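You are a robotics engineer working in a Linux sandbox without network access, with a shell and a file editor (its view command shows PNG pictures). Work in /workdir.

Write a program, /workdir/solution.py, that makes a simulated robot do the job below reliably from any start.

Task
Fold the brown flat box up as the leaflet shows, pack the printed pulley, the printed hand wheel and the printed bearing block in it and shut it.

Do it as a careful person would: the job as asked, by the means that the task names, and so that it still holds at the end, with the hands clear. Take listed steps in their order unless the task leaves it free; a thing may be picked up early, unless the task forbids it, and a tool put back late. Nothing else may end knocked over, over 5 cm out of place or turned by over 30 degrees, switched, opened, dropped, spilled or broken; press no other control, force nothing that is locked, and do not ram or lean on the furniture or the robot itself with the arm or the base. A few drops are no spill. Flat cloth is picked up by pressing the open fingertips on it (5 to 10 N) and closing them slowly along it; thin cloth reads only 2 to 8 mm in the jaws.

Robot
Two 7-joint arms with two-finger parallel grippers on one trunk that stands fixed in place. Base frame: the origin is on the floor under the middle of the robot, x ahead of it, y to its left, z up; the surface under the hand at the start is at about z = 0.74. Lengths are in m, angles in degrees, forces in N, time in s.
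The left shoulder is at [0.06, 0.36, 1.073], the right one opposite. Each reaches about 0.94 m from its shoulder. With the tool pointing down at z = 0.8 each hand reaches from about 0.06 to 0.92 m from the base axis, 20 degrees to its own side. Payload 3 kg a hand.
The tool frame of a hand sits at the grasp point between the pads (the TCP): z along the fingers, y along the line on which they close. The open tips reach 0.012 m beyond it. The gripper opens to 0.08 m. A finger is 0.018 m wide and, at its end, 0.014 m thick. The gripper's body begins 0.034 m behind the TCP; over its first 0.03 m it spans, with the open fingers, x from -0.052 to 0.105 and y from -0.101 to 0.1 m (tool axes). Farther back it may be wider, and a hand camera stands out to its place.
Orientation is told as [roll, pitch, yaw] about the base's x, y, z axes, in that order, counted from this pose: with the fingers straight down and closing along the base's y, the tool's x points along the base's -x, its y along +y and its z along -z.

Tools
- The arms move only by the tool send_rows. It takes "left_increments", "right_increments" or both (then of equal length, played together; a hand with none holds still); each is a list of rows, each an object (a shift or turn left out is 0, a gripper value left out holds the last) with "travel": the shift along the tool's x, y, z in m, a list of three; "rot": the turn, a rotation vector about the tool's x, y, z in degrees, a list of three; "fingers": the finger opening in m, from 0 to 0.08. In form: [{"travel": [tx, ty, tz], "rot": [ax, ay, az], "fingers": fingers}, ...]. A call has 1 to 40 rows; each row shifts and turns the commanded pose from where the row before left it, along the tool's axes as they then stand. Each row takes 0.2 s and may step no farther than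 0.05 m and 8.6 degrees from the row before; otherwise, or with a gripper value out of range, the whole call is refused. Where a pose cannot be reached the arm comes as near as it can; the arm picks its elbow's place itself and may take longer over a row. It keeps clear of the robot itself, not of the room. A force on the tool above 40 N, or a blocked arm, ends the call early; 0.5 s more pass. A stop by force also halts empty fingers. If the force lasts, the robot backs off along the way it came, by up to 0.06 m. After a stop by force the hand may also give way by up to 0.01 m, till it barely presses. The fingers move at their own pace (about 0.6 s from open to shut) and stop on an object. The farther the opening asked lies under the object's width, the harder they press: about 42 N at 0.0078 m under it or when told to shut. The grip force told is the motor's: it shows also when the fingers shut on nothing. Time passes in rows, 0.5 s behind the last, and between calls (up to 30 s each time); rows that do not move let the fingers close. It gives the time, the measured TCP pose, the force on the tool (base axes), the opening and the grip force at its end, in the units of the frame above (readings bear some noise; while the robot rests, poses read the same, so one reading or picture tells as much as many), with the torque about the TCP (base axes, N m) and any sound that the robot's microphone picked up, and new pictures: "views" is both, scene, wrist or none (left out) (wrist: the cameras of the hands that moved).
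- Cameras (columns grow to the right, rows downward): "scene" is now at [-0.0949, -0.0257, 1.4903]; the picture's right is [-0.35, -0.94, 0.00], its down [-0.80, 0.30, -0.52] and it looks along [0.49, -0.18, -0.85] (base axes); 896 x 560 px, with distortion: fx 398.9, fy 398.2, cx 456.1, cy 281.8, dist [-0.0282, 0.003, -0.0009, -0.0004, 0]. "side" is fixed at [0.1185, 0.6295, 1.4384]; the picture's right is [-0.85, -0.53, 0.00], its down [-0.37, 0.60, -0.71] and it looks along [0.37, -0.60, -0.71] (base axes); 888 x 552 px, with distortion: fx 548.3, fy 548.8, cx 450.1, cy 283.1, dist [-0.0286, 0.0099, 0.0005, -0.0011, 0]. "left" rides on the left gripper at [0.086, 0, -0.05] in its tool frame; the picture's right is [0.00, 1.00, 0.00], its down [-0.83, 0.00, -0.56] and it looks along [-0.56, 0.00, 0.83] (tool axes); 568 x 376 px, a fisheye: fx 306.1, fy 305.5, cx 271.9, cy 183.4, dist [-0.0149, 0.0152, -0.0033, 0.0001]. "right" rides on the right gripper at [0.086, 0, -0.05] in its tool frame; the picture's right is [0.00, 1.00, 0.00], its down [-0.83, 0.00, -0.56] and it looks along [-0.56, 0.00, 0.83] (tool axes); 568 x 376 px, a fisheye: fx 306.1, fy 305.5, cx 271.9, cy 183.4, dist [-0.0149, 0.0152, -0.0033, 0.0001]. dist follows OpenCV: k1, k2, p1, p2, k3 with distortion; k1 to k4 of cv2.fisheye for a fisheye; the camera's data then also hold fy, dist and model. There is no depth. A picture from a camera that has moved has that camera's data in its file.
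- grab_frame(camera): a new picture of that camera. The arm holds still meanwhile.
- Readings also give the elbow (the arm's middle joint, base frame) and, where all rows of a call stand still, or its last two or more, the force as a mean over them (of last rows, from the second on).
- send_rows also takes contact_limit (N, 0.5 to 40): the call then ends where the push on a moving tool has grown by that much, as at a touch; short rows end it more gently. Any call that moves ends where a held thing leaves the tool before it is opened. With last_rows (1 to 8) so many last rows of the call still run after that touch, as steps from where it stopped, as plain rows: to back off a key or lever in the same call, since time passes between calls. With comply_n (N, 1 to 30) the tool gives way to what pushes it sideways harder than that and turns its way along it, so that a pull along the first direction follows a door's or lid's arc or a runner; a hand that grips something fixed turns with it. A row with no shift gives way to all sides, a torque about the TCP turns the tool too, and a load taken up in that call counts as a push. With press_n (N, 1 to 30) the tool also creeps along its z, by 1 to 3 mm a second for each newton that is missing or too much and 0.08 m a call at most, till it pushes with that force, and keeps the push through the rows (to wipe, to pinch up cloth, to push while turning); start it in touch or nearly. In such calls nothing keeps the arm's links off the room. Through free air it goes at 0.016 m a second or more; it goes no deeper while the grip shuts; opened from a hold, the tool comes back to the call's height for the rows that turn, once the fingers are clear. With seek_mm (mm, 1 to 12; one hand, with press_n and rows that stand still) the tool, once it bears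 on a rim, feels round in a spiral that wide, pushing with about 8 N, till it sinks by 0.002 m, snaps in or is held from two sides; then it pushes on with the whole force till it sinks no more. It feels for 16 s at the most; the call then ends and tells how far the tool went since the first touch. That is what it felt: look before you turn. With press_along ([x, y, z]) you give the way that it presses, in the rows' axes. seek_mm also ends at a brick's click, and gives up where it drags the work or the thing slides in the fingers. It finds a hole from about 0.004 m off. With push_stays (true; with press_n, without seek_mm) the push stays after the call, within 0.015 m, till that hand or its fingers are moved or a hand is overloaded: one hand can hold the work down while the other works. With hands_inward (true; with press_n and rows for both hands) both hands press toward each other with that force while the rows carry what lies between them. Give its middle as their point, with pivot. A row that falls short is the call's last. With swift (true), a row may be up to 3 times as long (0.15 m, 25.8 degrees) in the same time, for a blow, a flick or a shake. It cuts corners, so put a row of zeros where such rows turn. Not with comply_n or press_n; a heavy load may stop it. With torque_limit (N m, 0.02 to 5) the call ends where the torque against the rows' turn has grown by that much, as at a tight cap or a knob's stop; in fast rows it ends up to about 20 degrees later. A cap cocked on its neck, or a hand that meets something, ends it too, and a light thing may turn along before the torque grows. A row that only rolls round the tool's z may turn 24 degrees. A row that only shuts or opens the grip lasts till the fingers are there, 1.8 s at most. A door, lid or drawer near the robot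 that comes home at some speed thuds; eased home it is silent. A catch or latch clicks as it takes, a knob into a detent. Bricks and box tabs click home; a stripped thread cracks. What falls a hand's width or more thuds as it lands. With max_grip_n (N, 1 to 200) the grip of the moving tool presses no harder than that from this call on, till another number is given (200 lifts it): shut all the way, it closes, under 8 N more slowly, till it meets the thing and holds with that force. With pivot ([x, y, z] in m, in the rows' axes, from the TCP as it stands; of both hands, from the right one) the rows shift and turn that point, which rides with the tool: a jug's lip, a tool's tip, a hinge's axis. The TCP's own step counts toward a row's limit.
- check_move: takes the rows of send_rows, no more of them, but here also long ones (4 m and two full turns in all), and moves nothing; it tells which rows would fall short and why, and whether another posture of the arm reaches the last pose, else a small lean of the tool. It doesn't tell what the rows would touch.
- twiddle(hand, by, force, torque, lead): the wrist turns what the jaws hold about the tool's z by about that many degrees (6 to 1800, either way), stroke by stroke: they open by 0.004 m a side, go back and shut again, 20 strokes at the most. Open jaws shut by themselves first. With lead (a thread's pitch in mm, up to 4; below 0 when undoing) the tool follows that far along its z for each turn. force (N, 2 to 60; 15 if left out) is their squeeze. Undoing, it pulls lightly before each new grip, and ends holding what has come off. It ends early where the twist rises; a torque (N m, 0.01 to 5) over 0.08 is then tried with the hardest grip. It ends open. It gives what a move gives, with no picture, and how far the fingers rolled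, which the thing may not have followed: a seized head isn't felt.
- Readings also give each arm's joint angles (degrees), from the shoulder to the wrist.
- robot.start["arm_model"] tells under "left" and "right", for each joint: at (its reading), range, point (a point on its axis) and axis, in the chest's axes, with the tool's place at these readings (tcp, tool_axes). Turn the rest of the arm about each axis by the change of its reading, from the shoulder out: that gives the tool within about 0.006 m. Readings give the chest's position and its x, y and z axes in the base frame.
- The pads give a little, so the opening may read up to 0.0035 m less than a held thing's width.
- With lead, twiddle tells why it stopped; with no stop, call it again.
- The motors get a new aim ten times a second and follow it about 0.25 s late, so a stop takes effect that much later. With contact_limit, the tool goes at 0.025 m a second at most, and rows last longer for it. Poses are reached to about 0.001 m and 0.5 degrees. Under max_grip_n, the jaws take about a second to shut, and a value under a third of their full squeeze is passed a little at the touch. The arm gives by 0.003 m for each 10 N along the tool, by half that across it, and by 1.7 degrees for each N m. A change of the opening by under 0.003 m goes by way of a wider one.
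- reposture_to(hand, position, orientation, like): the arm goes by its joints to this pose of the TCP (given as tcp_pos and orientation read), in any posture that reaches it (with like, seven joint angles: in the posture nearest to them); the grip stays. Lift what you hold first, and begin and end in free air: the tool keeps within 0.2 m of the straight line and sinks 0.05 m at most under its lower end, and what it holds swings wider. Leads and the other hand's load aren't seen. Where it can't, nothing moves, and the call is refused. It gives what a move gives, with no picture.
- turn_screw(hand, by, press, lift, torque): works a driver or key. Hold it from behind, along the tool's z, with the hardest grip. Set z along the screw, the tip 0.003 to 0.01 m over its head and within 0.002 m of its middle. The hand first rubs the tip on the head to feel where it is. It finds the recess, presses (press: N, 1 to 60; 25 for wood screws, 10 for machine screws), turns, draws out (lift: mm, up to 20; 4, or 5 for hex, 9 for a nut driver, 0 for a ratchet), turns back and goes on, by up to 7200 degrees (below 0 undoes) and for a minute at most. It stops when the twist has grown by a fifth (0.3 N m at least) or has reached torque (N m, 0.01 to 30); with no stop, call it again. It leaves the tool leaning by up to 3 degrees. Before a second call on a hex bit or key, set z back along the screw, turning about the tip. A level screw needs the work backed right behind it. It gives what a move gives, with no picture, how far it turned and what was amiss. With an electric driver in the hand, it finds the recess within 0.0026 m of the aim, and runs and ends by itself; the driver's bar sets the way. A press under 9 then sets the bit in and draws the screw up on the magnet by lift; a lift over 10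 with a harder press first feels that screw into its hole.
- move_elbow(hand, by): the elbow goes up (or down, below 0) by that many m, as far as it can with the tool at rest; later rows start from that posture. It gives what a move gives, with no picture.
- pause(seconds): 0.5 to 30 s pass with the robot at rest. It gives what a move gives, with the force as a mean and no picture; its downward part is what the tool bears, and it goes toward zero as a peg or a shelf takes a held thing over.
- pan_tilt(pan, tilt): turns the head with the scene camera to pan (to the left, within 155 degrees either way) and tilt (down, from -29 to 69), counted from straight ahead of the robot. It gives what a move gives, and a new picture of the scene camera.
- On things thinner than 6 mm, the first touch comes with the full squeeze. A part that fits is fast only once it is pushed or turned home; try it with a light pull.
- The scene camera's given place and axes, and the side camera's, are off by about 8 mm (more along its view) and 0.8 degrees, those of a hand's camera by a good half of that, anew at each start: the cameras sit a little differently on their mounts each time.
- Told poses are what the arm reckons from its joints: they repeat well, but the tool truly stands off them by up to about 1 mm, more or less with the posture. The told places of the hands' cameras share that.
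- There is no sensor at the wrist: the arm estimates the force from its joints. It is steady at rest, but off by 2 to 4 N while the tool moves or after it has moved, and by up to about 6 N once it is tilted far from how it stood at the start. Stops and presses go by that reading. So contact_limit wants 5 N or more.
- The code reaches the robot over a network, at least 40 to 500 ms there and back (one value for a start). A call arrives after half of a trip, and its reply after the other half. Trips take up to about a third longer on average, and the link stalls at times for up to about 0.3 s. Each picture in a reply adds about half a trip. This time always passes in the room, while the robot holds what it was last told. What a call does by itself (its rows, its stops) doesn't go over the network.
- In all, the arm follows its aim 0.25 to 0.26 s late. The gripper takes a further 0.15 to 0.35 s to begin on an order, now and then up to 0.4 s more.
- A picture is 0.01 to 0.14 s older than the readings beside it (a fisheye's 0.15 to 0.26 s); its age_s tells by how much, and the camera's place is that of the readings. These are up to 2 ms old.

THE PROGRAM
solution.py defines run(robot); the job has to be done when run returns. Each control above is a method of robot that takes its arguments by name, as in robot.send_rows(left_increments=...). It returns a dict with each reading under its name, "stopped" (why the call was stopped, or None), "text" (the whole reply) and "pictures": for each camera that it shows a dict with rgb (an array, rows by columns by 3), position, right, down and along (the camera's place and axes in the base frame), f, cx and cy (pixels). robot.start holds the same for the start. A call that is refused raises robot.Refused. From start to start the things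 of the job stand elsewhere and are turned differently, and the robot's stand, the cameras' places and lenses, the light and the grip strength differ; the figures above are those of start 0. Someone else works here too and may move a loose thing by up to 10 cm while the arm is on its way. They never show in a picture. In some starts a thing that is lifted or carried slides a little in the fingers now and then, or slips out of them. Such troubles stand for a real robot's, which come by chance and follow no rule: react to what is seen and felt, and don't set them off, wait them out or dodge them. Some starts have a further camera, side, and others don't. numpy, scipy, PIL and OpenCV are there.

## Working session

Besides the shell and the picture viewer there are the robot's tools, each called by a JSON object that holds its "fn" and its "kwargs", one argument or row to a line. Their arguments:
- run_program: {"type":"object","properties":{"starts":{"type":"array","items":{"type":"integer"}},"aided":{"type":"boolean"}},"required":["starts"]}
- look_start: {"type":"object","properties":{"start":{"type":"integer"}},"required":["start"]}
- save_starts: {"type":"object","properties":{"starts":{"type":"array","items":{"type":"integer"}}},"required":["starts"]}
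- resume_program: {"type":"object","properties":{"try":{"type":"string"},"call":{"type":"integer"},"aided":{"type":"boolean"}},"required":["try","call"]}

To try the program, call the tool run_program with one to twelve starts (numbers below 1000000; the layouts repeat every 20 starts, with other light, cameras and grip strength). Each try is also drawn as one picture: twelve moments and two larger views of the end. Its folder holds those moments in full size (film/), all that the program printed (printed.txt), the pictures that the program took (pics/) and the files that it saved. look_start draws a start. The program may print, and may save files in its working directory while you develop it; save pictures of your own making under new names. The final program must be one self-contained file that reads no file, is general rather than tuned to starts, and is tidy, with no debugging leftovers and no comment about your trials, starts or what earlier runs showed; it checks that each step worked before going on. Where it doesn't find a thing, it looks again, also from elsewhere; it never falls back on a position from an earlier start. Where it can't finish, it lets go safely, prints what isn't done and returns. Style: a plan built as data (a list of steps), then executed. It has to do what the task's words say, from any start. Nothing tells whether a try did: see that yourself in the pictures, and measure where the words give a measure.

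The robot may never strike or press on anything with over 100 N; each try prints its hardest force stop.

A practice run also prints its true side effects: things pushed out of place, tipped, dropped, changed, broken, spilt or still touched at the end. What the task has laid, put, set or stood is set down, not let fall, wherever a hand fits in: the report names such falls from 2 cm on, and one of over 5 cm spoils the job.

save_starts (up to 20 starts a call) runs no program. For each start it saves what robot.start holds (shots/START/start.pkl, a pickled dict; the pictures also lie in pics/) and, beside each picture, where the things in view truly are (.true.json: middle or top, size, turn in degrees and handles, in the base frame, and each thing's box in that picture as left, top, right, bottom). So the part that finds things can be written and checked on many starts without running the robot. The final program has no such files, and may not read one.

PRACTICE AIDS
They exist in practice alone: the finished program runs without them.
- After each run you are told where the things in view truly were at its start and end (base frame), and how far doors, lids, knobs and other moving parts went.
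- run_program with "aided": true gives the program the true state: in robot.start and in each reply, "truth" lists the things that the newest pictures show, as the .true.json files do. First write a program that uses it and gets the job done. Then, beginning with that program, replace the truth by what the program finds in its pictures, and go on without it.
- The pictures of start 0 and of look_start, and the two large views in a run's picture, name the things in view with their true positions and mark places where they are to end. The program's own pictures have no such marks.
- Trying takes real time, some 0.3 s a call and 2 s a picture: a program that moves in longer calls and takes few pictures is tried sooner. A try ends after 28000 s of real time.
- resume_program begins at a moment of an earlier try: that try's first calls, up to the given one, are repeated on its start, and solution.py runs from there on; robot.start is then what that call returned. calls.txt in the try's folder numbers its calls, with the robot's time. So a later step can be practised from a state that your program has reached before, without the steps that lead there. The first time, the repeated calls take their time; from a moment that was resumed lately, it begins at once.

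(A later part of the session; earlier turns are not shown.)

```bash
cd /workdir && sed -n 420,800p dev/steps.py
```

```text
        self.approach(**{hand: grip(start, 0.03, 0.05)})
        self.pin(OTHER[hand], hold, newtons=24)
        self.arms.settle(hand)
        self.go(**{hand: [grip(start, 0.03)]}, step=0.02)
        self.grip_card(hand, grip(start, 0.001))
        self.go(**{hand: [grip(a, 0.001) for a in np.linspace(start, top, 20)[1:]]}, turn=8.2)
        self.arms.pause(5)
        self.go(**{hand: [grip(a, 0.001) for a in np.linspace(top, 92, 9)[1:]]})
        self.go(**{hand: [grip(92, 0.025)]})
        self.go(**{hand: [grip(92, 0.025, 0.055)]}, step=0.02)

    def raise_front(self):
        front = Panel((0, -END_Y), (0, -1), FRONT_L, 0)
        self.keep_free(*FRONT_ROOM)
        self.approach(left=FLOOR_HOLD, right=front.finger(FRONT_L - 0.012, 0.06))
        self.pin('left', FLOOR_HOLD, (0, -3))
        floor = self.feel_floor('right', front)
        shift = self.lift_panel('right', front, floor, top=28, hold=3)
        self.go(right=[front.finger(FRONT_L + 0.005, 0.01), front.finger(FRONT_L + 0.005, floor + 0.0015)], step=0.015)
        self.arms.settle('right')
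        self.go(right=[front.finger(FRONT_L + 0.004, floor), pusher(0, floor, shift)], step=0.0015)
        self.go(right=[pusher(a, floor, shift) for a in (5, 10, 15, 20, 25, 30, 40, 50, 60, 70, 80, 90)], step=0.005)
        self.arms.pause(4)
        self.go(right=[pusher(a, floor, shift) for a in (75, 60, 45, 35)] + [front.finger(FRONT_L + 0.005, 0.07)], step=0.015)

    def roll_front(self):
        """Rolls the front wall's inner half over the ears and down to the floor, and presses its tabs into their slots."""
        self.keep_free(*FRONT_ROOM)
        if self.front_doubled():
            self.approach(right=roller(-0.0695, 0.08, 0, 0.04))
        else:
            self.curl_front()
            self.double_front()
        self.latch_front()

    def curl_front(self):
        """Folds the wall's top over. It presses the ears down, which stands the sides upright; easing off lets them slip under it."""
        start, hook = min(30, self.angles['front'] - 15), roller(-0.165, 0.068, 40, 0.05)
        self.approach(left=FLOOR_HOLD, right=hook if self.curled else changed(pusher(start, jaws=0.024), y=-0.235))
        self.pin('left', FLOOR_HOLD, (0, -3))
        self.arms.settle('right')
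        if self.curled:
            way = [(-0.058, 0.068, 40, 0.05)]
        else:
            self.go(right=[pusher(a, jaws=0.024) for a in np.linspace(start, 100, 8)], step=0.006)
            way = [(-0.077, 0.074, 28, 0.036), (-0.07, 0.068, 40, 0.046)]
        self.curled = True
        for spot in way + [(-0.079, 0.062, 42, 0.024), (-0.079, 0.05, 40, 0.023), (-0.079, 0.056, 40, 0.023), (-0.078, 0.048, 36, 0.023)]:
            self.go(right=[roller(*spot)], step=0.005)

    def double_front(self):
        """Wipes the inner wall down and pinches it to the outer one; the arm helps the jaws by pulling against the held lid."""
        hold = pose(0, 0.2, 0.03, -90, (15, 0))
        self.go(left=self.over('left', hold))
        self.pin('left', hold, (0, 3), 28)
        for spot in ((-0.0625, 0.047, 25, 0.036), (-0.06, 0.038, 12, 0.036), (-0.0586, 0.026, 0, 0.036), (-0.0635, 0.0135, 0, 0.031)):
            if self.lag('right')[2] > 0.009:
                raise Trouble('the inner wall sits on the ears')
            self.go(right=[roller(*spot)], step=0.004)
        self.gripper = 'right'
        self.go(right=[roller(-0.071, 0.0145, 0, 0.023), roller(-0.078, 0.0145, 0, 0.016), roller(-0.0895, 0.0145)], step=0.002)
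        for pull in (0.004, 0.008, 0.012, 0.015):
            if self.arms.width('right') > 0.0105:
                self.go(right=[roller(-0.0895 - pull, 0.015)], step=0.002)
                self.arms.pause(2)
        self.go(right=[roller(-0.0895, 0.0145)], step=0.004)
        self.rest('left')

    def latch_front(self):
        """With the doubled wall between the jaws, presses on it with the palm until the tabs click; then with the finger ends."""
        pinch, top, clicks = roller(-0.0895, 0.0145), pose(0, -0.088, 0.1, 90), self.arms.clicks
        if self.at('right')[2] > 0.03:
            self.go(right=[changed(pinch, jaws=0.04)], step=0.02)
        self.grip_card('right', pinch, 3 * CARD)
        self.go(right=[pinch], options={'max_grip_n': 6})
        for z in (0.002, -0.001, -0.003, -0.005, -0.006):
            if self.arms.clicks < clicks + 2 and self.felt('right')[2] < 29:
                self.go(right=[changed(pinch, z=z)], step=0.002)
                self.arms.pause(2)
        self.go(right=[changed(pinch, z=0.007)], step=0.004)
        self.go(right=[changed(pinch, z=0.007, jaws=0.05)], options={'max_grip_n': 200})
        self.go(right=[changed(pinch, z=0.1, jaws=0.05), top, changed(top, z=0.06)], step=0.02)
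        self.go(right=[changed(top, z=0.044)], step=0.002)
        self.arms.pause(3)
        self.go(right=[changed(top, z=0.07)], step=0.01)

    def front_raised(self):
        self.look([{'front': f, 'top': t} for t in (0, 25, 50) for f in range(60, -1, -10)], at=-0.12)
        return self.angles['front'] > 22

    def front_locked(self):
        self.look([{'front': f, 'top': 90, 'inner': 90} for f in (90, 80, 70)]
                  + [{'front': f, 'top': t, 'inner': i} for t, i in ((50, 0), (25, 0), (0, 0), (50, 40)) for f in range(90, -1, -10)], at=-0.07)
        return self.front_doubled() and self.arms.clicks >= 2

    def front_doubled(self):
        return self.angles['front'] > 82 and self.angles['top'] + self.angles.get('inner', 0) > 145

    def holds(self, name, gap=-0.02):
        """Whether a part lies in the box, this far from its walls."""
        place = self.table.parts.get(name)
        return bool(place) and (np.abs(self.box.local(place.point(outline_of(PARTS[name])))) < (0.085 - gap, 0.084 - gap)).all()

    def locate(self, name):
        """A part's place: from the scene camera or else from the hand's, which looks round the box for it."""
        if name in self.table.parts:
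            return self.table.parts[name]
        for spot in ((0, 0), (0.12, -0.25), (-0.06, -0.25), (0.2, 0), (0, 0.25)):
            target = self.box.point(spot)
            place = find_part(self.view(target), PARTS[name], Grid(target - 0.25, target + 0.25, 0.002))
            if place:
                return place
        raise Trouble(f'the {name} was not found')

    def grip_for(self, name, place):
        """A grip across a part with room for the fingers; close to the shoulder the wrist leans away from it."""
        part, inside = PARTS[name], np.abs(self.box.local(place.xy)).max() < SIDE_X
        jaws = min(0.08, part.width + (0.014 if inside else 0.028))
        fingers = np.array([(x, s * (jaws / 2 + y)) for x in (-FINGER_X, 0, FINGER_X) for y in np.linspace(0, FINGER_Y, 3) for s in (-1, 1)])
        card = np.vstack([rim[0] for rim in folded(self.box, self.angles).values()])
        walls = card[card[:, 2] > TABLE_Z + 0.008, :2]

        def merit(yaw):
            points = Frame(*place.xy, self.box.yaw + yaw).point(fingers)
            room = min(self.table.room(points, name), np.linalg.norm(points[:, None] - walls, axis=2).min(initial=1) - 0.004, 0.012)
            return room + 0.01 * ROOM.read(self.table.top, points).mean() - 0.00005 * abs(yaw)

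        yaws = range(-60, 121, 15) if part.length == part.width else [(place.yaw - self.box.yaw + 60) % 180 - 60]
        yaw, radial = max(yaws, key=merit), self.box.local(place.xy) - self.box.local(SHOULDER['right'])
        ahead = turn2(yaw) @ (1, 0)
        lean = np.interp(np.linalg.norm(radial), [0.28, 0.35], [13, 0]) * (ahead @ radial > 0)
        return pose(*self.box.local(place.xy), GRIP_Z + CARD * inside, yaw, lean * ahead, jaws)

    def spot_for(self, name):
        """A part's own place in the box, or the nearest one that is free for it and the fingers."""
        part = PARTS[name]
        points = np.vstack([outline_of(part), [(x, s * (part.width / 2 + 0.02)) for x in (-FINGER_X, FINGER_X) for s in (-1, 1)]])

        def merit(xy):
            room = min(self.table.room(self.box.point(xy + points), name), 0.08 - np.abs(xy + points).max(), 0.004)
            return room - 0.02 * np.linalg.norm(xy - part.place)

        return max(Grid((-0.05, -0.05), (0.051, 0.051), 0.004).xy.reshape(-1, 2), key=merit)

    def spot_aside(self, name, points):
        """The nearest spot on the table that is well clear of its edge, the other parts, these points and the folding."""
        around = 0.045 * CIRCLE
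        spots = [xy for xy in Grid((0.3, -0.45), (0.76, 0.1), 0.01).xy.reshape(-1, 2)
                 if 0.37 < np.linalg.norm(xy - SHOULDER['right']) < 0.72 and ROOM.read(self.table.top, xy + around).all()
                 and self.table.room(xy, name) > 0.055 and np.linalg.norm(points - xy, axis=1).min() > 0.05]
        if not spots:
            raise Trouble(f'there is no free spot for the {name}')
        return self.box.local(min(spots, key=lambda xy: np.linalg.norm(xy - self.table.parts[name].xy)
                                  + 10 * sum(crowding(place.local(xy)) for place in [self.box] + self.goals[-1:])))

    def pack(self, name):
        self.carry(name, self.spot_for(name), CARD)

    def carry(self, name, spot, level):
        """Picks a part up and sets it down at a spot of the box's frame."""
        part, place = PARTS[name], self.locate(name)
        for _ in range(4):
            grip = self.grip_for(name, place)
            self.go(right=self.over('right', changed(grip, z=0.062), 0.1))
            seen = find_part(self.picture('right'), part, Grid(place.xy - 0.15, place.xy + 0.15, 0.001))
            if not seen:
                raise Trouble(f'the {name} is gone from under the hand')
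            moved, place = np.linalg.norm(seen.xy - place.xy), seen
            if moved < 0.015:
                break
        else:
            raise Trouble(f'the {name} does not lie still')
        grip = self.grip_for(name, place)
        self.go(right=[changed(grip, z=0.062), changed(grip, z=0.032)], step=0.02)
        if self.go(right=[grip], step=0.005, options={'contact_limit': 8}):
            raise Trouble(f'the fingers met something beside the {name}')
        down = pose(*spot, GRIP_Z + level - 0.0005, 0, (np.hypot(*grip[4:6]), 0))
        self.gripper = 'right'
        across = np.linspace(changed(grip, jaws=0), down, 10)
        across[:, 2] = np.interp(np.abs(across[:, :2]).max(axis=1), [0.16, 0.22], [0.078, 0.045])
        for way, step in (([changed(grip, jaws=0)], 0.01), ([changed(grip, z=0.025, jaws=0)], 0.004), (across, 0.025), ([changed(down, z=0.036)], 0.02)):
            self.go(right=way, step=step)
            if abs(self.arms.width('right') - part.width) > 0.008:
                raise Trouble(f'the {name} is not in the jaws')
        self.go(right=[down], step=0.004, options={'contact_limit': 7})
        opened = changed(self.at('right'), jaws=self.arms.width('right') + 0.012)
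        self.go(right=[opened])
        self.go(right=[changed(opened, z=0.09)], step=0.025)

    def packed(self, *names):
        """Looks from above whether these parts lie in the box, clear of its walls."""
        self.look(at=None)
        above = self.view(self.box.xy)
        for name, part in PARTS.items():
            place = find_part(above, part, Grid(self.box.xy - 0.12, self.box.xy + 0.12, 0.001))
            if place and np.abs(self.box.local(place.xy)).max() < SIDE_X:
                self.table.parts[name] = place
        return all(self.holds(name, 0.005) for name in names)

    def repack(self):
        """Packs anew what has shifted against a wall or out of the box."""
        for _ in range(len(PARTS) + 1):
            if self.packed(*PARTS):
                return self.rest('right')
            self.pack(next(name for name in PARTS if not self.holds(name, 0.005)))
        raise Trouble('a part does not lie clear of the walls')

    def fold_far_wing(self):
        hold, wing = pose(-0.018, 0.205, 0.03, 90, (-18, -8)), Panel((WING_X, 0.276), (1, 0), WING_L, -90)
        self.approach(right=hold, left=changed(wing.finger(WING_L + 0.006, 0.1), y=0.33))
        self.pin('right', hold, (5, 0))
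        if self.angles.get('far wing', 0) < 25:
            self.start_panel('left', wing, 156, 0.034, (0, 14), hold=6)
        else:
            self.finish_panel('left', wing, 160, 0.034, (0, 14))

    def fold_near_wing(self):
        near, wide = pose(0.014, 0.285, 0.03, 0, (14, 18)), pose(0.03, 0.302, 0.03, 0, (14, 18))
        wing, flat = Panel((-WING_X, 0.212), (-1, 0), WING_L, 90), self.angles.get('near wing', 0) < 25
        self.approach(left=near if flat else wide, right=changed(wing.finger(WING_L + 0.006, 0.1), y=0.18))
        if flat:
            self.pin('left', near, (-5, 0))
            self.start_panel('right', wing, 68, 0.03)
            self.go(left=[changed(near, z=0.015), changed(wide, z=0.015)], step=0.015)
        self.pin('left', wide, (-3, 0), 28)
        self.finish_panel('right', wing, 162, 0.035, (0, -18))

    def fold_flap(self):
        """Folds the flap only so far that it keeps some spring, with which it holds the lid shut."""
        hold = pose(0.025, 0.207, 0.03, 90, (0, -5))
        lifted, pushed = Panel((-0.028, FLAP_Y), (0, 1), FLAP_L, 0), Panel((0, FLAP_Y), (0, 1), FLAP_L, -90, FINGER_X)
        flat = self.angles.get('flap', 0) < 25
        start = (lifted if flat else pushed).finger(FLAP_L + 0.008, 0.06)
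        self.approach(right=hold, left=start)
        self.pin('right', hold, (0, 4))
        if flat:
            floor = self.feel_floor('left', lifted)
            self.lift_panel('left', lifted, floor)
            self.go(left=[changed(start, y=start[1] + 0.02, z=0.1), pushed.finger(FLAP_L + 0.02, 0.1), pushed.finger(FLAP_L + 0.008, 0.03)])
            self.sweep_panel('left', pushed, floor + 0.001, 114, 0.032, (0, 20))
        else:
            self.finish_panel('left', pushed, 116, 0.032, (0, 20))

    def opening(self):
        return 180 - self.angles.get('back', 0) - self.angles.get('lid', 0)

    def shut(self):
        """Shuts the lid from as far open as it stands, with the box held down by its front wall."""
        opening, hold = self.opening(), pose(0, -0.0845, 0.08, 90, (0, -35))
        if opening > 168:
            self.repack()
        self.approach(right=hold if opening > 40 else changed(hold, y=-0.15),
                      left=self.flap_grip(0, 0.036, 0.065) if opening > 168 else raised(leaner(FLAP_Y + 0.01, 0.06, 32), 0.07))
        if opening > 40:
            self.pin('right', hold, (0, 2), 23, WALL + 0.003, 0.003)
        if opening > 168:
            self.raise_lid()
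        if opening > 40 and self.angles.get('lid', 0) > 30:
            self.prop_back()
        else:
            self.lean_lid()
        self.tuck_flap()

    def flap_grip(self, a, jaws, up=0.022):
        """The hand on the flap, so far from its crease, while the lid is raised by this angle."""
        lean = 90 - self.angles['flap'] - 0.72 * a
        return pose(0, END_Y + LID_REACH * cosd(a) + up * sind(lean), CARD / 2 + LID_REACH * sind(a) + up * cosd(lean), 0, (0, lean), jaws)

    def raise_lid(self):
        """Takes the flap and swings the back wall up until it keeps an angle."""
        grip = self.flap_grip
        self.arms.settle('left')
        self.go(left=[grip(0, 0.036)], step=0.02)
        self.grip_card('left', grip(0, 0))
        for top in (18, 36, 54, 72):
            self.go(left=[grip(top - a, 0) for a in (12, 6, 0)], step=0.015)
            if self.felt('right')[2] < 10 or self.reached('right')[2] < WALL:
                self.go(left=[grip(a, 0) for a in range(top, -1, -6)], step=0.015)
                raise Trouble('the box has slipped from under the hand')
        self.arms.pause(3)
        self.go(left=[grip(a, 0) for a in np.linspace(72, 26, 5)[1:]], step=0.025)
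        self.go(left=[grip(26, 0.036)])
        self.go(left=[grip(26, 0.036, 0.065)])

    def lean_lid(self):
        """Pushes the lid from behind until the back wall stands and the lid leans over the box."""
        def swing(a, jaws):
            return leaner(END_Y + LID_REACH * cosd(a), LID_REACH * sind(a) - np.interp(a, [50, 90], [0.008, 0.03]),
                          np.interp(a, [40, 90], [32, 42]), jaws)

        behind = leaner(FLAP_Y + 0.01, 0.06, 32)
        self.go(left=[changed(behind, z=self.at('left')[2]), behind])
        self.go(left=[swing(a, 0) for a in (18, 24, 30, 36, 43, 50, 60)], step=0.012)
        self.go(left=[swing(60, jaws) for jaws in np.arange(0.01, 0.081, 0.01)] + [swing(a, 0.08) for a in (70, 80, 90)], step=0.012)
        self.go(left=[leaner(END_Y - r * cosd(a) + CARD / 2 * sind(a), WALL + r * sind(a) + CARD / 2 * cosd(a), 44, 0.08)
                      for a, r in ((80, 0.13), (70, 0.115), (60, 0.1), (50, 0.09), (45, 0.085))], step=0.008)
        self.go(left=[astride(40)], step=0.005)

    def prop_back(self):
        """Stands the back wall up under a lid that is creased already, and swings the other finger over the lid."""
        self.go(left=[propper(0.28, 0.07, -90), propper(0.22, 0.026, -90)])
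        arc = [(END_Y + CARD / 2 + 0.038 * cosd(a), 0.038 * sind(a)) for a in (40, 55, 70, 86)]
        self.go(left=[propper(*spot, -90) for spot in arc], step=0.006)
        self.go(left=[propper(*arc[-1], turn) for turn in range(-80, 1, 10)] + [astride(40)], step=0.005, turn=4)

    def tuck_flap(self):
        """Lowers the lid while the other hand pushes the flap in behind the front wall."""
        def lower(angles, newtons, **ways):
            self.go(left=[self.loaded('left', astride(a), np.array([0, 0.5, newtons])) for a in angles], **ways, step=0.003, turn=1.2)

        clear = changed(self.at('right'), z=0.061)
        self.go(right=[clear], step=0.004)
        self.go(right=[changed(clear, y=clear[1] - 0.015, z=0.068), changed(clear, y=-0.16, z=0.075), tucker(-0.15, 0.095)], step=0.015)
        self.arms.settle('right')
        lower((33, 26, 19), 3)
        self.go(right=[tucker(-0.118, 0.099)], step=0.01)
        self.go(right=[tucker(*spot) for spot in ((-0.112, 0.095), (-0.108, 0.086), (-0.104, 0.078), (-0.097, 0.071), (-0.088, 0.067), (-0.078, 0.065))],
                step=0.003)
        lower((16, 12), 5)
        lower((8,), 5, right=[tucker(-0.0805, 0.065), tucker(-0.083, 0.065)])
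        self.go(right=[tucker(-0.135, 0.065)], step=0.01)
        lower((4, 0, -2), 6)
        self.arms.pause(6)
        self.go(left=[raised(self.at('left'), 0.012)], step=0.002)
        self.go(left=[raised(self.at('left'), 0.08)], step=0.015)

    def is_shut(self):
        self.look([{'back': 90, 'lid': a, 'flap': 90} for a in (90, 85, 80, 70, 60, 45, 30, 15)]
                  + [{'back': b, 'lid': a} for b in range(80, -1, -10) for a in (60, 45, 30, 15, 0)], at=None)
        return self.angles['back'] > 80 and self.opening() < 4


def crowding(xy):
    """How far a part at these places in the box's frame reaches into the room that the folding needs."""
    x, y = np.moveaxis(xy, -1, 0)
    return np.maximum(0, y + np.interp(np.abs(x), [0.05, 0.07, 0.115, 0.135, 0.17, 0.2], [0.28, 0.24, 0.24, 0.18, 0.18, -1]))


def roller(y, z, lean=0, jaws=0.0):
    """The hand at the front wall, with the lower edge of its inner pad at y, z."""
    return pose(0, y - jaws / 2 * cosd(lean), z - jaws / 2 * sind(lean), 0, (0, -lean), jaws)


def pusher(a, floor=0.0, shift=0.0, jaws=0.0):
    """The hand under the front wall's rim while the wall rises to this angle."""
    r, lean = shift + np.interp(a, [0, 20, 45, 60, 100], [0.105, 0.101, 0.095, 0.092, 0.089]), np.interp(a, [30, 90], [0, 25])
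    return roller(-END_Y - r * cosd(a) - FINGER_Y * cosd(lean), floor + r * sind(a) - FINGER_Y * sind(lean), lean, jaws)


def leaner(y, z, lean, jaws=0.0):
    """The hand behind the lid, with the lower outer edge of its foremost finger at y, z."""
    span = FINGER_Y + jaws / 2
    return pose(0, y + span * cosd(lean), z - span * sind(lean), 0, (0, lean), jaws)


def tucker(y, z, lean=20):
    """The hand before the front wall, with the foremost edge of its shut fingers at y, z."""
    return pose(0, y - FINGER_X * cosd(lean), z - FINGER_X * sind(lean), 90, (0, -lean))


def propper(y, z, turn):
    """The open hand behind the back wall, turned aside about its lower finger, whose foremost corner is at y, z."""
    p = pose(FINGER_X, y, z, turn, turn2(turn) @ (0, 44 + turn / 4) - (0, turn / 4.5), 0.08)
    return p - np.r_[axes_of(p) @ (-FINGER_X, 0.04, 0), 0, 0, 0, 0]


def astride(a):
    """The open hand with one finger behind the back wall and the other on the lid, which stands open by this angle.

    That finger slides back on the lid at first, so that the box does not creep forward."""
    r = np.interp(a, [-2, 8, 19, 40], [0.077, 0.067, 0.065, 0.072])
    y, z = END_Y - r * cosd(a) + CARD / 2 * sind(a), WALL + r * sind(a) + CARD / 2 * cosd(a)
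    lean = np.degrees(np.arccos((END_Y + CARD / 2 - y) / 0.08))
    return pose(0, y + 0.04 * cosd(lean), z - 0.04 * sind(lean), 0, (0, lean), 0.08)
```

```bash
cd /workdir && cat dev/vision.py
```

```text
# ---------------------------------------------------------------- the box
# Its own frame: the origin is the middle of its floor, y points to the lid's end, x away from the robot.

CARD = 0.003
WALL = 0.0525                               # height of the creases on top of the walls
SIDE_X, SIDE_Y, SIDE_L = 0.0866, 0.0883, 0.0514
END_Y, LID_Y, ROLL_Y = 0.0916, 0.1426, 0.1495
FRONT_L = 0.107                             # front wall, wall top and inner wall in a row
WING_X, WING_L = 0.082, 0.043
FLAP_Y, FLAP_L = 0.3157, 0.0423
ACROSS, ALONG = {'near': -1, 'far': 1}, {'front': -1, 'back': 1}


def strip(half, y0, y1, half1=None):
    return [(-half, y0), (half, y0), (half1 or half, y1), (-(half1 or half), y1)]


def panel_table():
    """Name -> (parent, a point of the crease, outward direction, outline), all in the flat blank."""
    inner = [(0.0838, -ROLL_Y), (0.0812, -0.1988), (0.064, -0.1988), (0.063, -0.202), (0.031, -0.202), (0.030, -0.1988)]
    panels = {'floor': (None, None, None, strip(SIDE_X, -END_Y, END_Y)),
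              'front': ('floor', (0, -END_Y), (0, -1), strip(0.0877, -END_Y, -LID_Y)),
              'top': ('front', (0, -LID_Y), (0, -1), strip(0.084, -LID_Y, -ROLL_Y)),
              'inner': ('top', (0, -ROLL_Y), (0, -1), inner + [(-x, y) for x, y in inner[::-1]]),
              'back': ('floor', (0, END_Y), (0, 1), strip(0.0877, END_Y, LID_Y)),
              'lid': ('back', (0, LID_Y), (0, 1), strip(0.083, LID_Y, FLAP_Y)),
              'flap': ('lid', (0, FLAP_Y), (0, 1), strip(0.0776, FLAP_Y, 0.3587, 0.0656))}
    side = [(SIDE_X, -SIDE_Y), (SIDE_X + SIDE_L, -SIDE_Y), (SIDE_X + SIDE_L, SIDE_Y), (SIDE_X, SIDE_Y)]
    wing = [(WING_X, 0.148), (0.0915, 0.152), (0.101, 0.1587), (0.110, 0.169), (0.1178, 0.1817), (WING_X + WING_L, 0.199),
            (WING_X + WING_L, 0.293), (WING_X, 0.309)]
    for where, sx in ACROSS.items():
        panels[where + ' side'] = ('floor', (sx * SIDE_X, 0), (sx, 0), [(sx * x, y) for x, y in side])
        panels[where + ' wing'] = ('lid', (sx * WING_X, 0), (sx, 0), [(sx * x, y) for x, y in wing])
        for end, sy in ALONG.items():
            tip = 0.1476 - 0.0009 * sy
            ear = [(0.0895, SIDE_Y), (0.136, SIDE_Y), (0.136, 0.128), (0.126, tip), (0.0895, tip)]
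            panels[f'{where} {end} ear'] = (where + ' side', (0, sy * SIDE_Y), (0, sy), [(sx * x, sy * y) for x, y in ear])
    return panels


PANELS = panel_table()


def along_outline(outline, gap=0.004):
    """Points on the two faces of a panel along its outline."""
    corners = np.array(outline + outline[:1], float)
    flat = np.vstack([np.linspace(a, b, max(1, round(np.linalg.norm(b - a) / gap)), endpoint=False)
                      for a, b in zip(corners, corners[1:])])
    return np.stack([np.c_[flat, np.full(len(flat), z)] for z in (0, CARD)])


RIMS = {name: along_outline(panel[3]) for name, panel in PANELS.items()}


def folded(box, angles):
    """The outlines of all panels in the base frame: name -> [face, point, xyz]."""
    places, rims = {None: (Rotation.from_euler('z', box.yaw, degrees=True).as_matrix(), np.r_[box.xy, TABLE_Z])}, {}
    for name, (parent, crease, outward, _) in PANELS.items():
        R, t = places[parent]
        if angles.get(name):
            Q = Rotation.from_rotvec(np.array([outward[1], -outward[0], 0]) * angles[name], degrees=True).as_matrix()
            pivot = np.r_[crease, CARD / 2]
            R, t = R @ Q, t + R @ (pivot - Q @ pivot)
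        places[name] = R, t
        rims[name] = RIMS[name] @ R.T + t
    return rims


# ---------------------------------------------------------------- pictures

MOUNT_SPREAD = {'scene': np.r_[0.008, 0.008, 0.014, np.radians([0.8] * 3)],
                'right': np.r_[[0.005] * 3, np.radians([0.5] * 3)]}


class Picture:
    """A picture with its camera. Colours are told against the table's, which takes the light's cast out."""

    def __init__(self, camera, data, mounts, around):
        self.camera, self.data, self.mounts = camera, data, mounts
        self.shape = data['rgb'].shape[:2]
        light = np.log(cv2.GaussianBlur(data['rgb'].astype(np.float32), (0, 0), 0.6) + 4)
        self.colour = np.dstack([light[..., 0] - light[..., 2], light[..., 1] - light[..., 2], light[..., 1]])
        near = self.flatten(self.colour, Grid(np.add(around, -0.3), np.add(around, 0.3), 0.006)).reshape(-1, 3)
        near = near[np.isfinite(near[:, 0])]
        if len(near) < 200:
            raise Trouble('the table is out of view')
        table = near[near[:, 0] < np.percentile(near[:, 0], 25)]
        for _ in range(3):
            table = near[(np.abs(near - np.median(table, axis=0)) < [0.07, 0.05, 0.4]).all(axis=1)]
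        self.colour -= np.median(table, axis=0)

    def project(self, points, mount=None):
        data, mount = self.data, self.mounts[self.camera] if mount is None else mount
        seen = (points - data['position']) @ np.array([data['right'], data['down'], data['along']]).T
        x, y, z = np.moveaxis((seen - mount[:3]) @ Rotation.from_rotvec(mount[3:]).as_matrix(), -1, 0)
        k = data['dist']
        if data['model'] == 'fisheye':
            r = np.hypot(x, y) + 1e-9
            t = np.minimum(np.arctan2(r, z), 1.5)
            scale = t * np.polyval([k[3], k[2], k[1], k[0], 1], t * t) / r
            u, v = x * scale, y * scale
        else:
            a, b = x / np.maximum(z, 0.05), y / np.maximum(z, 0.05)
            r2 = np.minimum(a * a + b * b, 4)
            scale = np.polyval([k[4], k[1], k[0], 1], r2)
            u = a * scale + 2 * k[2] * a * b + k[3] * (r2 + 2 * a * a)
            v = b * scale + k[2] * (r2 + 2 * b * b) + 2 * k[3] * a * b
        return np.stack([data['f'] * u + data['cx'], data['fy'] * v + data['cy']], axis=-1)

    @staticmethod
    def sample(layer, pixels, outside=np.nan):
        pixels = pixels.astype(np.float32)
        return cv2.remap(layer, pixels[..., 0], pixels[..., 1], cv2.INTER_LINEAR, borderValue=(outside,) * 3)

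    def flatten(self, layer, grid, z=0.0):
        """A layer of the picture as seen from straight above, on a level at this height."""
        return self.sample(layer, self.project(np.dstack([grid.xy, np.full(grid.xy.shape[:2], TABLE_Z + z)])))

    def cardness(self):
        """From -1 on the table to 1 on card; 0 on what is too gaudy or too white for either."""
        warm, green, bright = np.moveaxis(self.colour, -1, 0)
        plain = (np.abs(green - 0.6 * warm) < 0.2) & (warm < 1.3) & ((warm > 0.35) | (bright < 0.4))
        return np.clip((warm - 0.36) / 0.1, -1, 1) * plain

    def card(self):
        warm, green = self.colour[..., 0], self.colour[..., 1]
        return ((np.abs(warm - 0.62) < 0.2) & (np.abs(green - 0.6 * warm) < 0.1)).astype(np.uint8)

    def bare(self):
        warm, green, bright = np.moveaxis(cv2.GaussianBlur(self.colour, (0, 0), 1), -1, 0)
        return ((np.abs(warm) < 0.075) & (np.abs(green) < 0.06) & (np.abs(bright + 0.25) < 0.7)).astype(np.float32)

    def shade(self, part):
        """The pixels that have a part's colour."""
        warm, green = self.colour[..., 0], self.colour[..., 1]
        return {'teal': (warm < -0.2) & (green > -0.05), 'red': (warm - 1.65 * green > 0.42) & (green < 0.3),
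                'yellow': (green > 0.62) & (warm > 0.8)}[part.colour].astype(np.float32)

    def cover(self, rims):
        """Where the panels hide the table."""
        mask = np.zeros(self.shape, np.uint8)
        for rim in rims.values():
            faces = np.round(self.project(rim) * 16).astype(np.int32)
            for outline in (faces[0], faces[1], faces.mean(axis=0).astype(np.int32)):
                cv2.fillPoly(mask, [outline], 1, shift=4)
        return mask.astype(np.float32)

    def edges(self, rims, search):
        """Measures the edge of the card wherever the model has one against the table.

        Gives the model's points (as indices), the outward directions, the measured places along these, and how
        many points were tried."""
        points = np.concatenate(list(rims.values()), axis=1)
        ahead = np.concatenate([np.roll(rim, -1, axis=1) for rim in rims.values()], axis=1)
        faces = self.project(points)
        tangent = self.project(ahead[0]) - faces[0]
        length = np.linalg.norm(tangent, axis=1)
        index = np.tile(np.flatnonzero(length > 0.6), 2)
        tangent = tangent[index] / length[index, None]
        normal = tangent[:, ::-1] * [1, -1] * np.repeat([1, -1], len(index) // 2)[:, None]
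        face = (((faces[1] - faces[0])[index] * normal).sum(axis=1) > 0).astype(int)
        pixel = faces[face, index]
        beyond = pixel[:, None] + normal[:, None] * np.array([1.8, 3.5, 6])[:, None]
        free = (self.sample(self.cover(rims), beyond, 1) < 0.25).all(axis=1)
        index, face, pixel, normal, tangent = (a[free] for a in (index, face, pixel, normal, tangent))
        if not len(index):
            return (face, index), normal, np.zeros(0), 0
        distance = np.linalg.norm(points[0].mean(axis=0) - self.data['position'])
        reach = max(2, round(search * self.data['f'] / distance))
        steps = np.arange(-2 * reach - 7, 2 * reach + 8) / 2
        line = pixel[:, None] + normal[:, None] * steps[:, None]
        warm = np.mean([self.sample(self.colour[..., 0], line + tangent[:, None] * s) for s in (-1, 0, 1)], axis=0)
        windows = np.lib.stride_tricks.sliding_window_view(np.clip(np.nan_to_num(warm, nan=0.3), -0.1, 0.65), 15, axis=1)
        inside, outside = windows[..., :4].mean(axis=2), windows[..., -4:].mean(axis=2)
        best = (windows[..., :7].mean(axis=2) - windows[..., -7:].mean(axis=2)).argmax(axis=1)
        rows = np.arange(len(best))
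        inside, outside, window = inside[rows, best], outside[rows, best], windows[rows, best]
        share = (window[:, 3:-3] - outside[:, None]) / np.maximum(inside - outside, 0.1)[:, None]
        offset = steps[best + 7] + (share.sum(axis=1) - 4.5) / 2
        good = (inside > 0.42) & (outside < 0.32) & (inside - outside > 0.22) & (np.abs(offset) < reach + 1)
        return (face[good], index[good]), normal[good], ((pixel * normal).sum(axis=1) + offset)[good], len(good)


class Grid:
    """Squares on the table: rows run along x, columns along y."""

    def __init__(self, low, high, size):
        self.size = size
        self.x, self.y = (np.arange(a, b, size) for a, b in zip(low, high))
        self.xy = np.stack(np.meshgrid(self.x, self.y, indexing='ij'), axis=-1)

    def read(self, layer, xy):
        """A layer's values at these places."""
        index = np.round((np.asarray(xy) - self.xy[0, 0]) / self.size).astype(int)
        return layer[tuple(np.moveaxis(np.clip(index, 0, np.array(layer.shape) - 1), -1, 0))]


def search_box(picture, near, reach, turn, angles, shapes):
    """The place and the shape with which the box covers the most card and the least table, within a reach and a turn of `near`."""
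    size, half, best = 0.006, 70, (-np.inf, None, None)
    span = (half + round(reach / size)) * size
    grid = Grid(near.xy - span, near.xy + span + size / 2, size)
    card = np.nan_to_num(picture.flatten(picture.cardness(), grid))
    eye = np.array(picture.data['position']) - (0, 0, TABLE_Z)
    for rank, shape in enumerate(shapes):
        for yaw in near.yaw + np.arange(-turn, turn + 1, 5):
            mask = np.zeros((2 * half + 1,) * 2, np.uint8)
            for rim in folded(Frame(*near.xy, yaw), {**angles, **shape}).values():
                shadow = eye[:2] + (rim[0, :, :2] - eye[:2]) * eye[2] / (eye[2] + TABLE_Z - rim[0, :, 2:])
                cv2.fillPoly(mask, [np.round((shadow - near.xy)[:, ::-1] / size + half).astype(np.int32)], 1)
            weights = 2.0 * mask - cv2.dilate(mask, np.ones((7, 7), np.uint8))
            _, score, _, (column, row) = cv2.minMaxLoc(cv2.matchTemplate(card, weights.astype(np.float32), cv2.TM_CCORR))
            if score - 0.3 * rank > best[0]:
                best = score - 0.3 * rank, Frame(*grid.xy[row + half, column + half], yaw), shape
    return best[1:]


def best_shape(pictures, box, angles, shapes):
    """Of these sets of angles, the one with which the box covers the most card and the least table; in doubt the first."""
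    cards = [picture.cardness() for picture in pictures]

    def score(rank):
        rims = folded(box, {**angles, **shapes[rank]})
        return sum((picture.cover(rims) * card).sum() for picture, card in zip(pictures, cards)) - 8 * rank

    return shapes[max(range(len(shapes)), key=score)]


def fit_box(pictures, box, angles, loose, calibrate=False, searches=(0.02, 0.012, 0.006, 0.003, 0.003)):
    """Fits the box's place and the angles in `loose` (name -> spread) to the edges of the card.

    With `calibrate` it also corrects the cameras' mounts. Gives the place, the angles and the share of the
    outline that was found where the fit has it."""
    cameras = sorted({picture.camera for picture in pictures}) if calibrate else []
    mounts = pictures[0].mounts
    values = np.concatenate([box.xy, [box.yaw], [angles.get(name, 0) for name in loose]] + [mounts[c] for c in cameras])
    prior = np.r_[values[:3 + len(loose)], np.zeros(6 * len(cameras))]
    spread = np.concatenate([[0.05, 0.05, 10], list(loose.values())] + [MOUNT_SPREAD[c] for c in cameras])

    def unpack(v):
        return Frame(*v[:3]), {**angles, **dict(zip(loose, v[3:]))}, {**mounts, **dict(zip(cameras, v[3 + len(loose):].reshape(-1, 6)))}

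    def misfit(v):
        place, bent, mount = unpack(v)
        points = np.concatenate(list(folded(place, bent).values()), axis=1)
        return np.concatenate([(picture.project(points[index], mount[picture.camera]) * normal).sum(axis=1) - edge
                               for picture, (index, normal, edge, _) in zip(pictures, found)])

    for search in searches:
        found = [picture.edges(folded(*unpack(values)[:2]), search) for picture in pictures]
        errors = misfit(values)
        slopes = np.stack([(misfit(values + 0.01 * step) - errors) / 0.01 for step in np.diag(spread)], axis=1)
        change = np.zeros(len(values))
        for scale in (4, 2, 1):
            weights = 0.3 / (1 + ((errors + slopes @ change) / (scale * (0.3 + 100 * search))) ** 2)
            change = -np.linalg.solve(slopes.T * weights @ slopes + np.eye(len(values)),
                                      slopes.T * weights @ errors + (values - prior) / spread)
        values = values + change * spread
        mounts.update(unpack(values)[2])
    share = (np.abs(misfit(values)) < 1.2).sum() / max(1, sum(f[3] for f in found))
    return *unpack(values)[:2], share


def recognise(pictures, box, angles, shapes):
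    """Chooses among the shapes and fits the box, from a place that is nearly right; gives what `fit_box` gives."""
    for searches in ((0.012, 0.006), (0.012, 0.006, 0.003, 0.003)):
        shape = best_shape(pictures, box, angles, shapes)
        loose = {**{name: 3 for name, angle in angles.items() if angle}, **dict.fromkeys(shape, 12)}
        box, bent, share = fit_box(pictures, box, {**angles, **shape}, loose, searches=searches)
    return box, bent, share


# ---------------------------------------------------------------- the table and the parts

Part = namedtuple('Part', 'colour length width place')
PARTS = {'pulley': Part('teal', 0.048, 0.048, (-0.04, 0.026)),
         'hand wheel': Part('red', 0.05, 0.05, (0.04, 0.026)),
         'bearing block': Part('yellow', 0.064, 0.036, (0.0, -0.028))}
PART_H = 0.02
CIRCLE = np.array([(cosd(a), sind(a)) for a in range(0, 360, 30)])
ROOM = Grid((-0.05, -0.7), (1.15, 0.9), 0.004)


def patches(mask):
    """The convex outlines of the patches in a mask."""
    mask = cv2.morphologyEx((mask > 0.5).astype(np.uint8), cv2.MORPH_CLOSE, np.ones((3, 3), np.uint8))
    return [cv2.convexHull(c) for c in cv2.findContours(mask, cv2.RETR_EXTERNAL, cv2.CHAIN_APPROX_SIMPLE)[0]]


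def find_part(picture, part, grid, where=None):
    """A part's place, with x along its length: its outline is what its colour covers both at its foot and at its top."""
    shade, levels = picture.shade(part), []
    for z in (0.002, PART_H):
        level = np.zeros(grid.xy.shape[:2], np.uint8)
        for outline in patches(picture.flatten(shade, grid, z)):
            cv2.fillConvexPoly(level, outline, 1)
        levels.append(level)
    best, found = 0.8, None
    for outline in patches(levels[0] & levels[1]):
        corners = cv2.boxPoints(cv2.minAreaRect(outline))[:, ::-1] * grid.size + grid.xy[0, 0]
        short, long = sorted((corners[1] - corners[0], corners[2] - corners[1]), key=np.linalg.norm)
        sizes = np.linalg.norm([long, short], axis=1) + grid.size
        misfit, middle = np.abs(np.log(sizes / (part.length, part.width))).max(), corners.mean(axis=0)
        if misfit < best and (where is None or ROOM.read(where, middle)):
            best, found = misfit, Frame(*middle, np.degrees(np.arctan2(long[1], long[0])))
    return found


class Table:
    """What the scene camera shows: the parts, and the table top as far as nothing but they and the box lie on it."""

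    def __init__(self, scene, box, angles):
        hidden = cv2.dilate(scene.cover(folded(box, angles)), np.ones((9, 9), np.uint8))
        top = (scene.flatten(np.maximum(scene.bare(), hidden), ROOM) > 0.5).astype(np.uint8)
        labels = cv2.connectedComponents(cv2.morphologyEx(top, cv2.MORPH_OPEN, np.ones((3, 3), np.uint8)))[1]
        top = (labels == ROOM.read(labels, box.xy)).astype(np.uint8)
        near = cv2.dilate(top, np.ones((19, 19), np.uint8))
        places = {name: find_part(scene, part, ROOM, near) for name, part in PARTS.items()}
        self.parts = {name: place for name, place in places.items() if place}
        for name in self.parts:
            blot = cv2.dilate(scene.shade(PARTS[name]), np.ones((11, 11), np.uint8))
            top |= (scene.flatten(blot, ROOM) > 0.5) & (np.linalg.norm(ROOM.xy - self.parts[name].xy, axis=2) < 0.07)
        self.top = cv2.morphologyEx(top, cv2.MORPH_CLOSE, np.ones((5, 5), np.uint8))

    def gap(self, points, name):
        """How near these points come to a part; below 0 they reach into it."""
        part, local = PARTS[name], self.parts[name].local(points)
        if part.length == part.width:
            return np.linalg.norm(local, axis=-1).min() - part.width / 2
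        return (np.abs(local) - (part.length / 2, part.width / 2)).max(axis=-1).min()

    def room(self, points, but):
        """How near these points come to any part but one."""
        return min([self.gap(points, name) for name in self.parts if name != but] + [1.0])


def outline_of(part):
    return (CIRCLE if part.length == part.width else np.clip(2 * CIRCLE, -1, 1)) * (part.length / 2, part.width / 2)
```

```bash
cd /workdir && ls runs | tail -30 && for d in runs/057*; do grep -l "40 N\|above 40" $d/text.txt; done; grep -h -i "stopped" runs/057*/text.txt | sed 's/row [0-9]*/row N/' | sort | uniq -c | sort -rn | head -20
```

```text
055_start61
055_start64
055_start66
055_start70
055_start75
055_start78
056_start43
056_start47
056_start48
056_start75
056_start78
056_start90
056_start91
056_start92
056_start93
056_start94
056_start96
056_start99
057_start100
057_start101
057_start102
057_start104
057_start105
057_start106
057_start109
057_start111
057_start112
057_start113
057_start116
057_start117
runs/057_start105/text.txt
runs/057_start109/text.txt
     15 stopped in row N (right hand): the force on the tool changed by as much as was asked; the commanded pose now lies on the row's line, as far along as the tool got
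      7 stopped in row N (right hand): the held thing left the tool; the commanded pose is now the measured one
      2 stopped in row N (right hand): the force on the tool passed its limit at 40 N (the readings are from after the stop); the commanded pose is now the measured one
```

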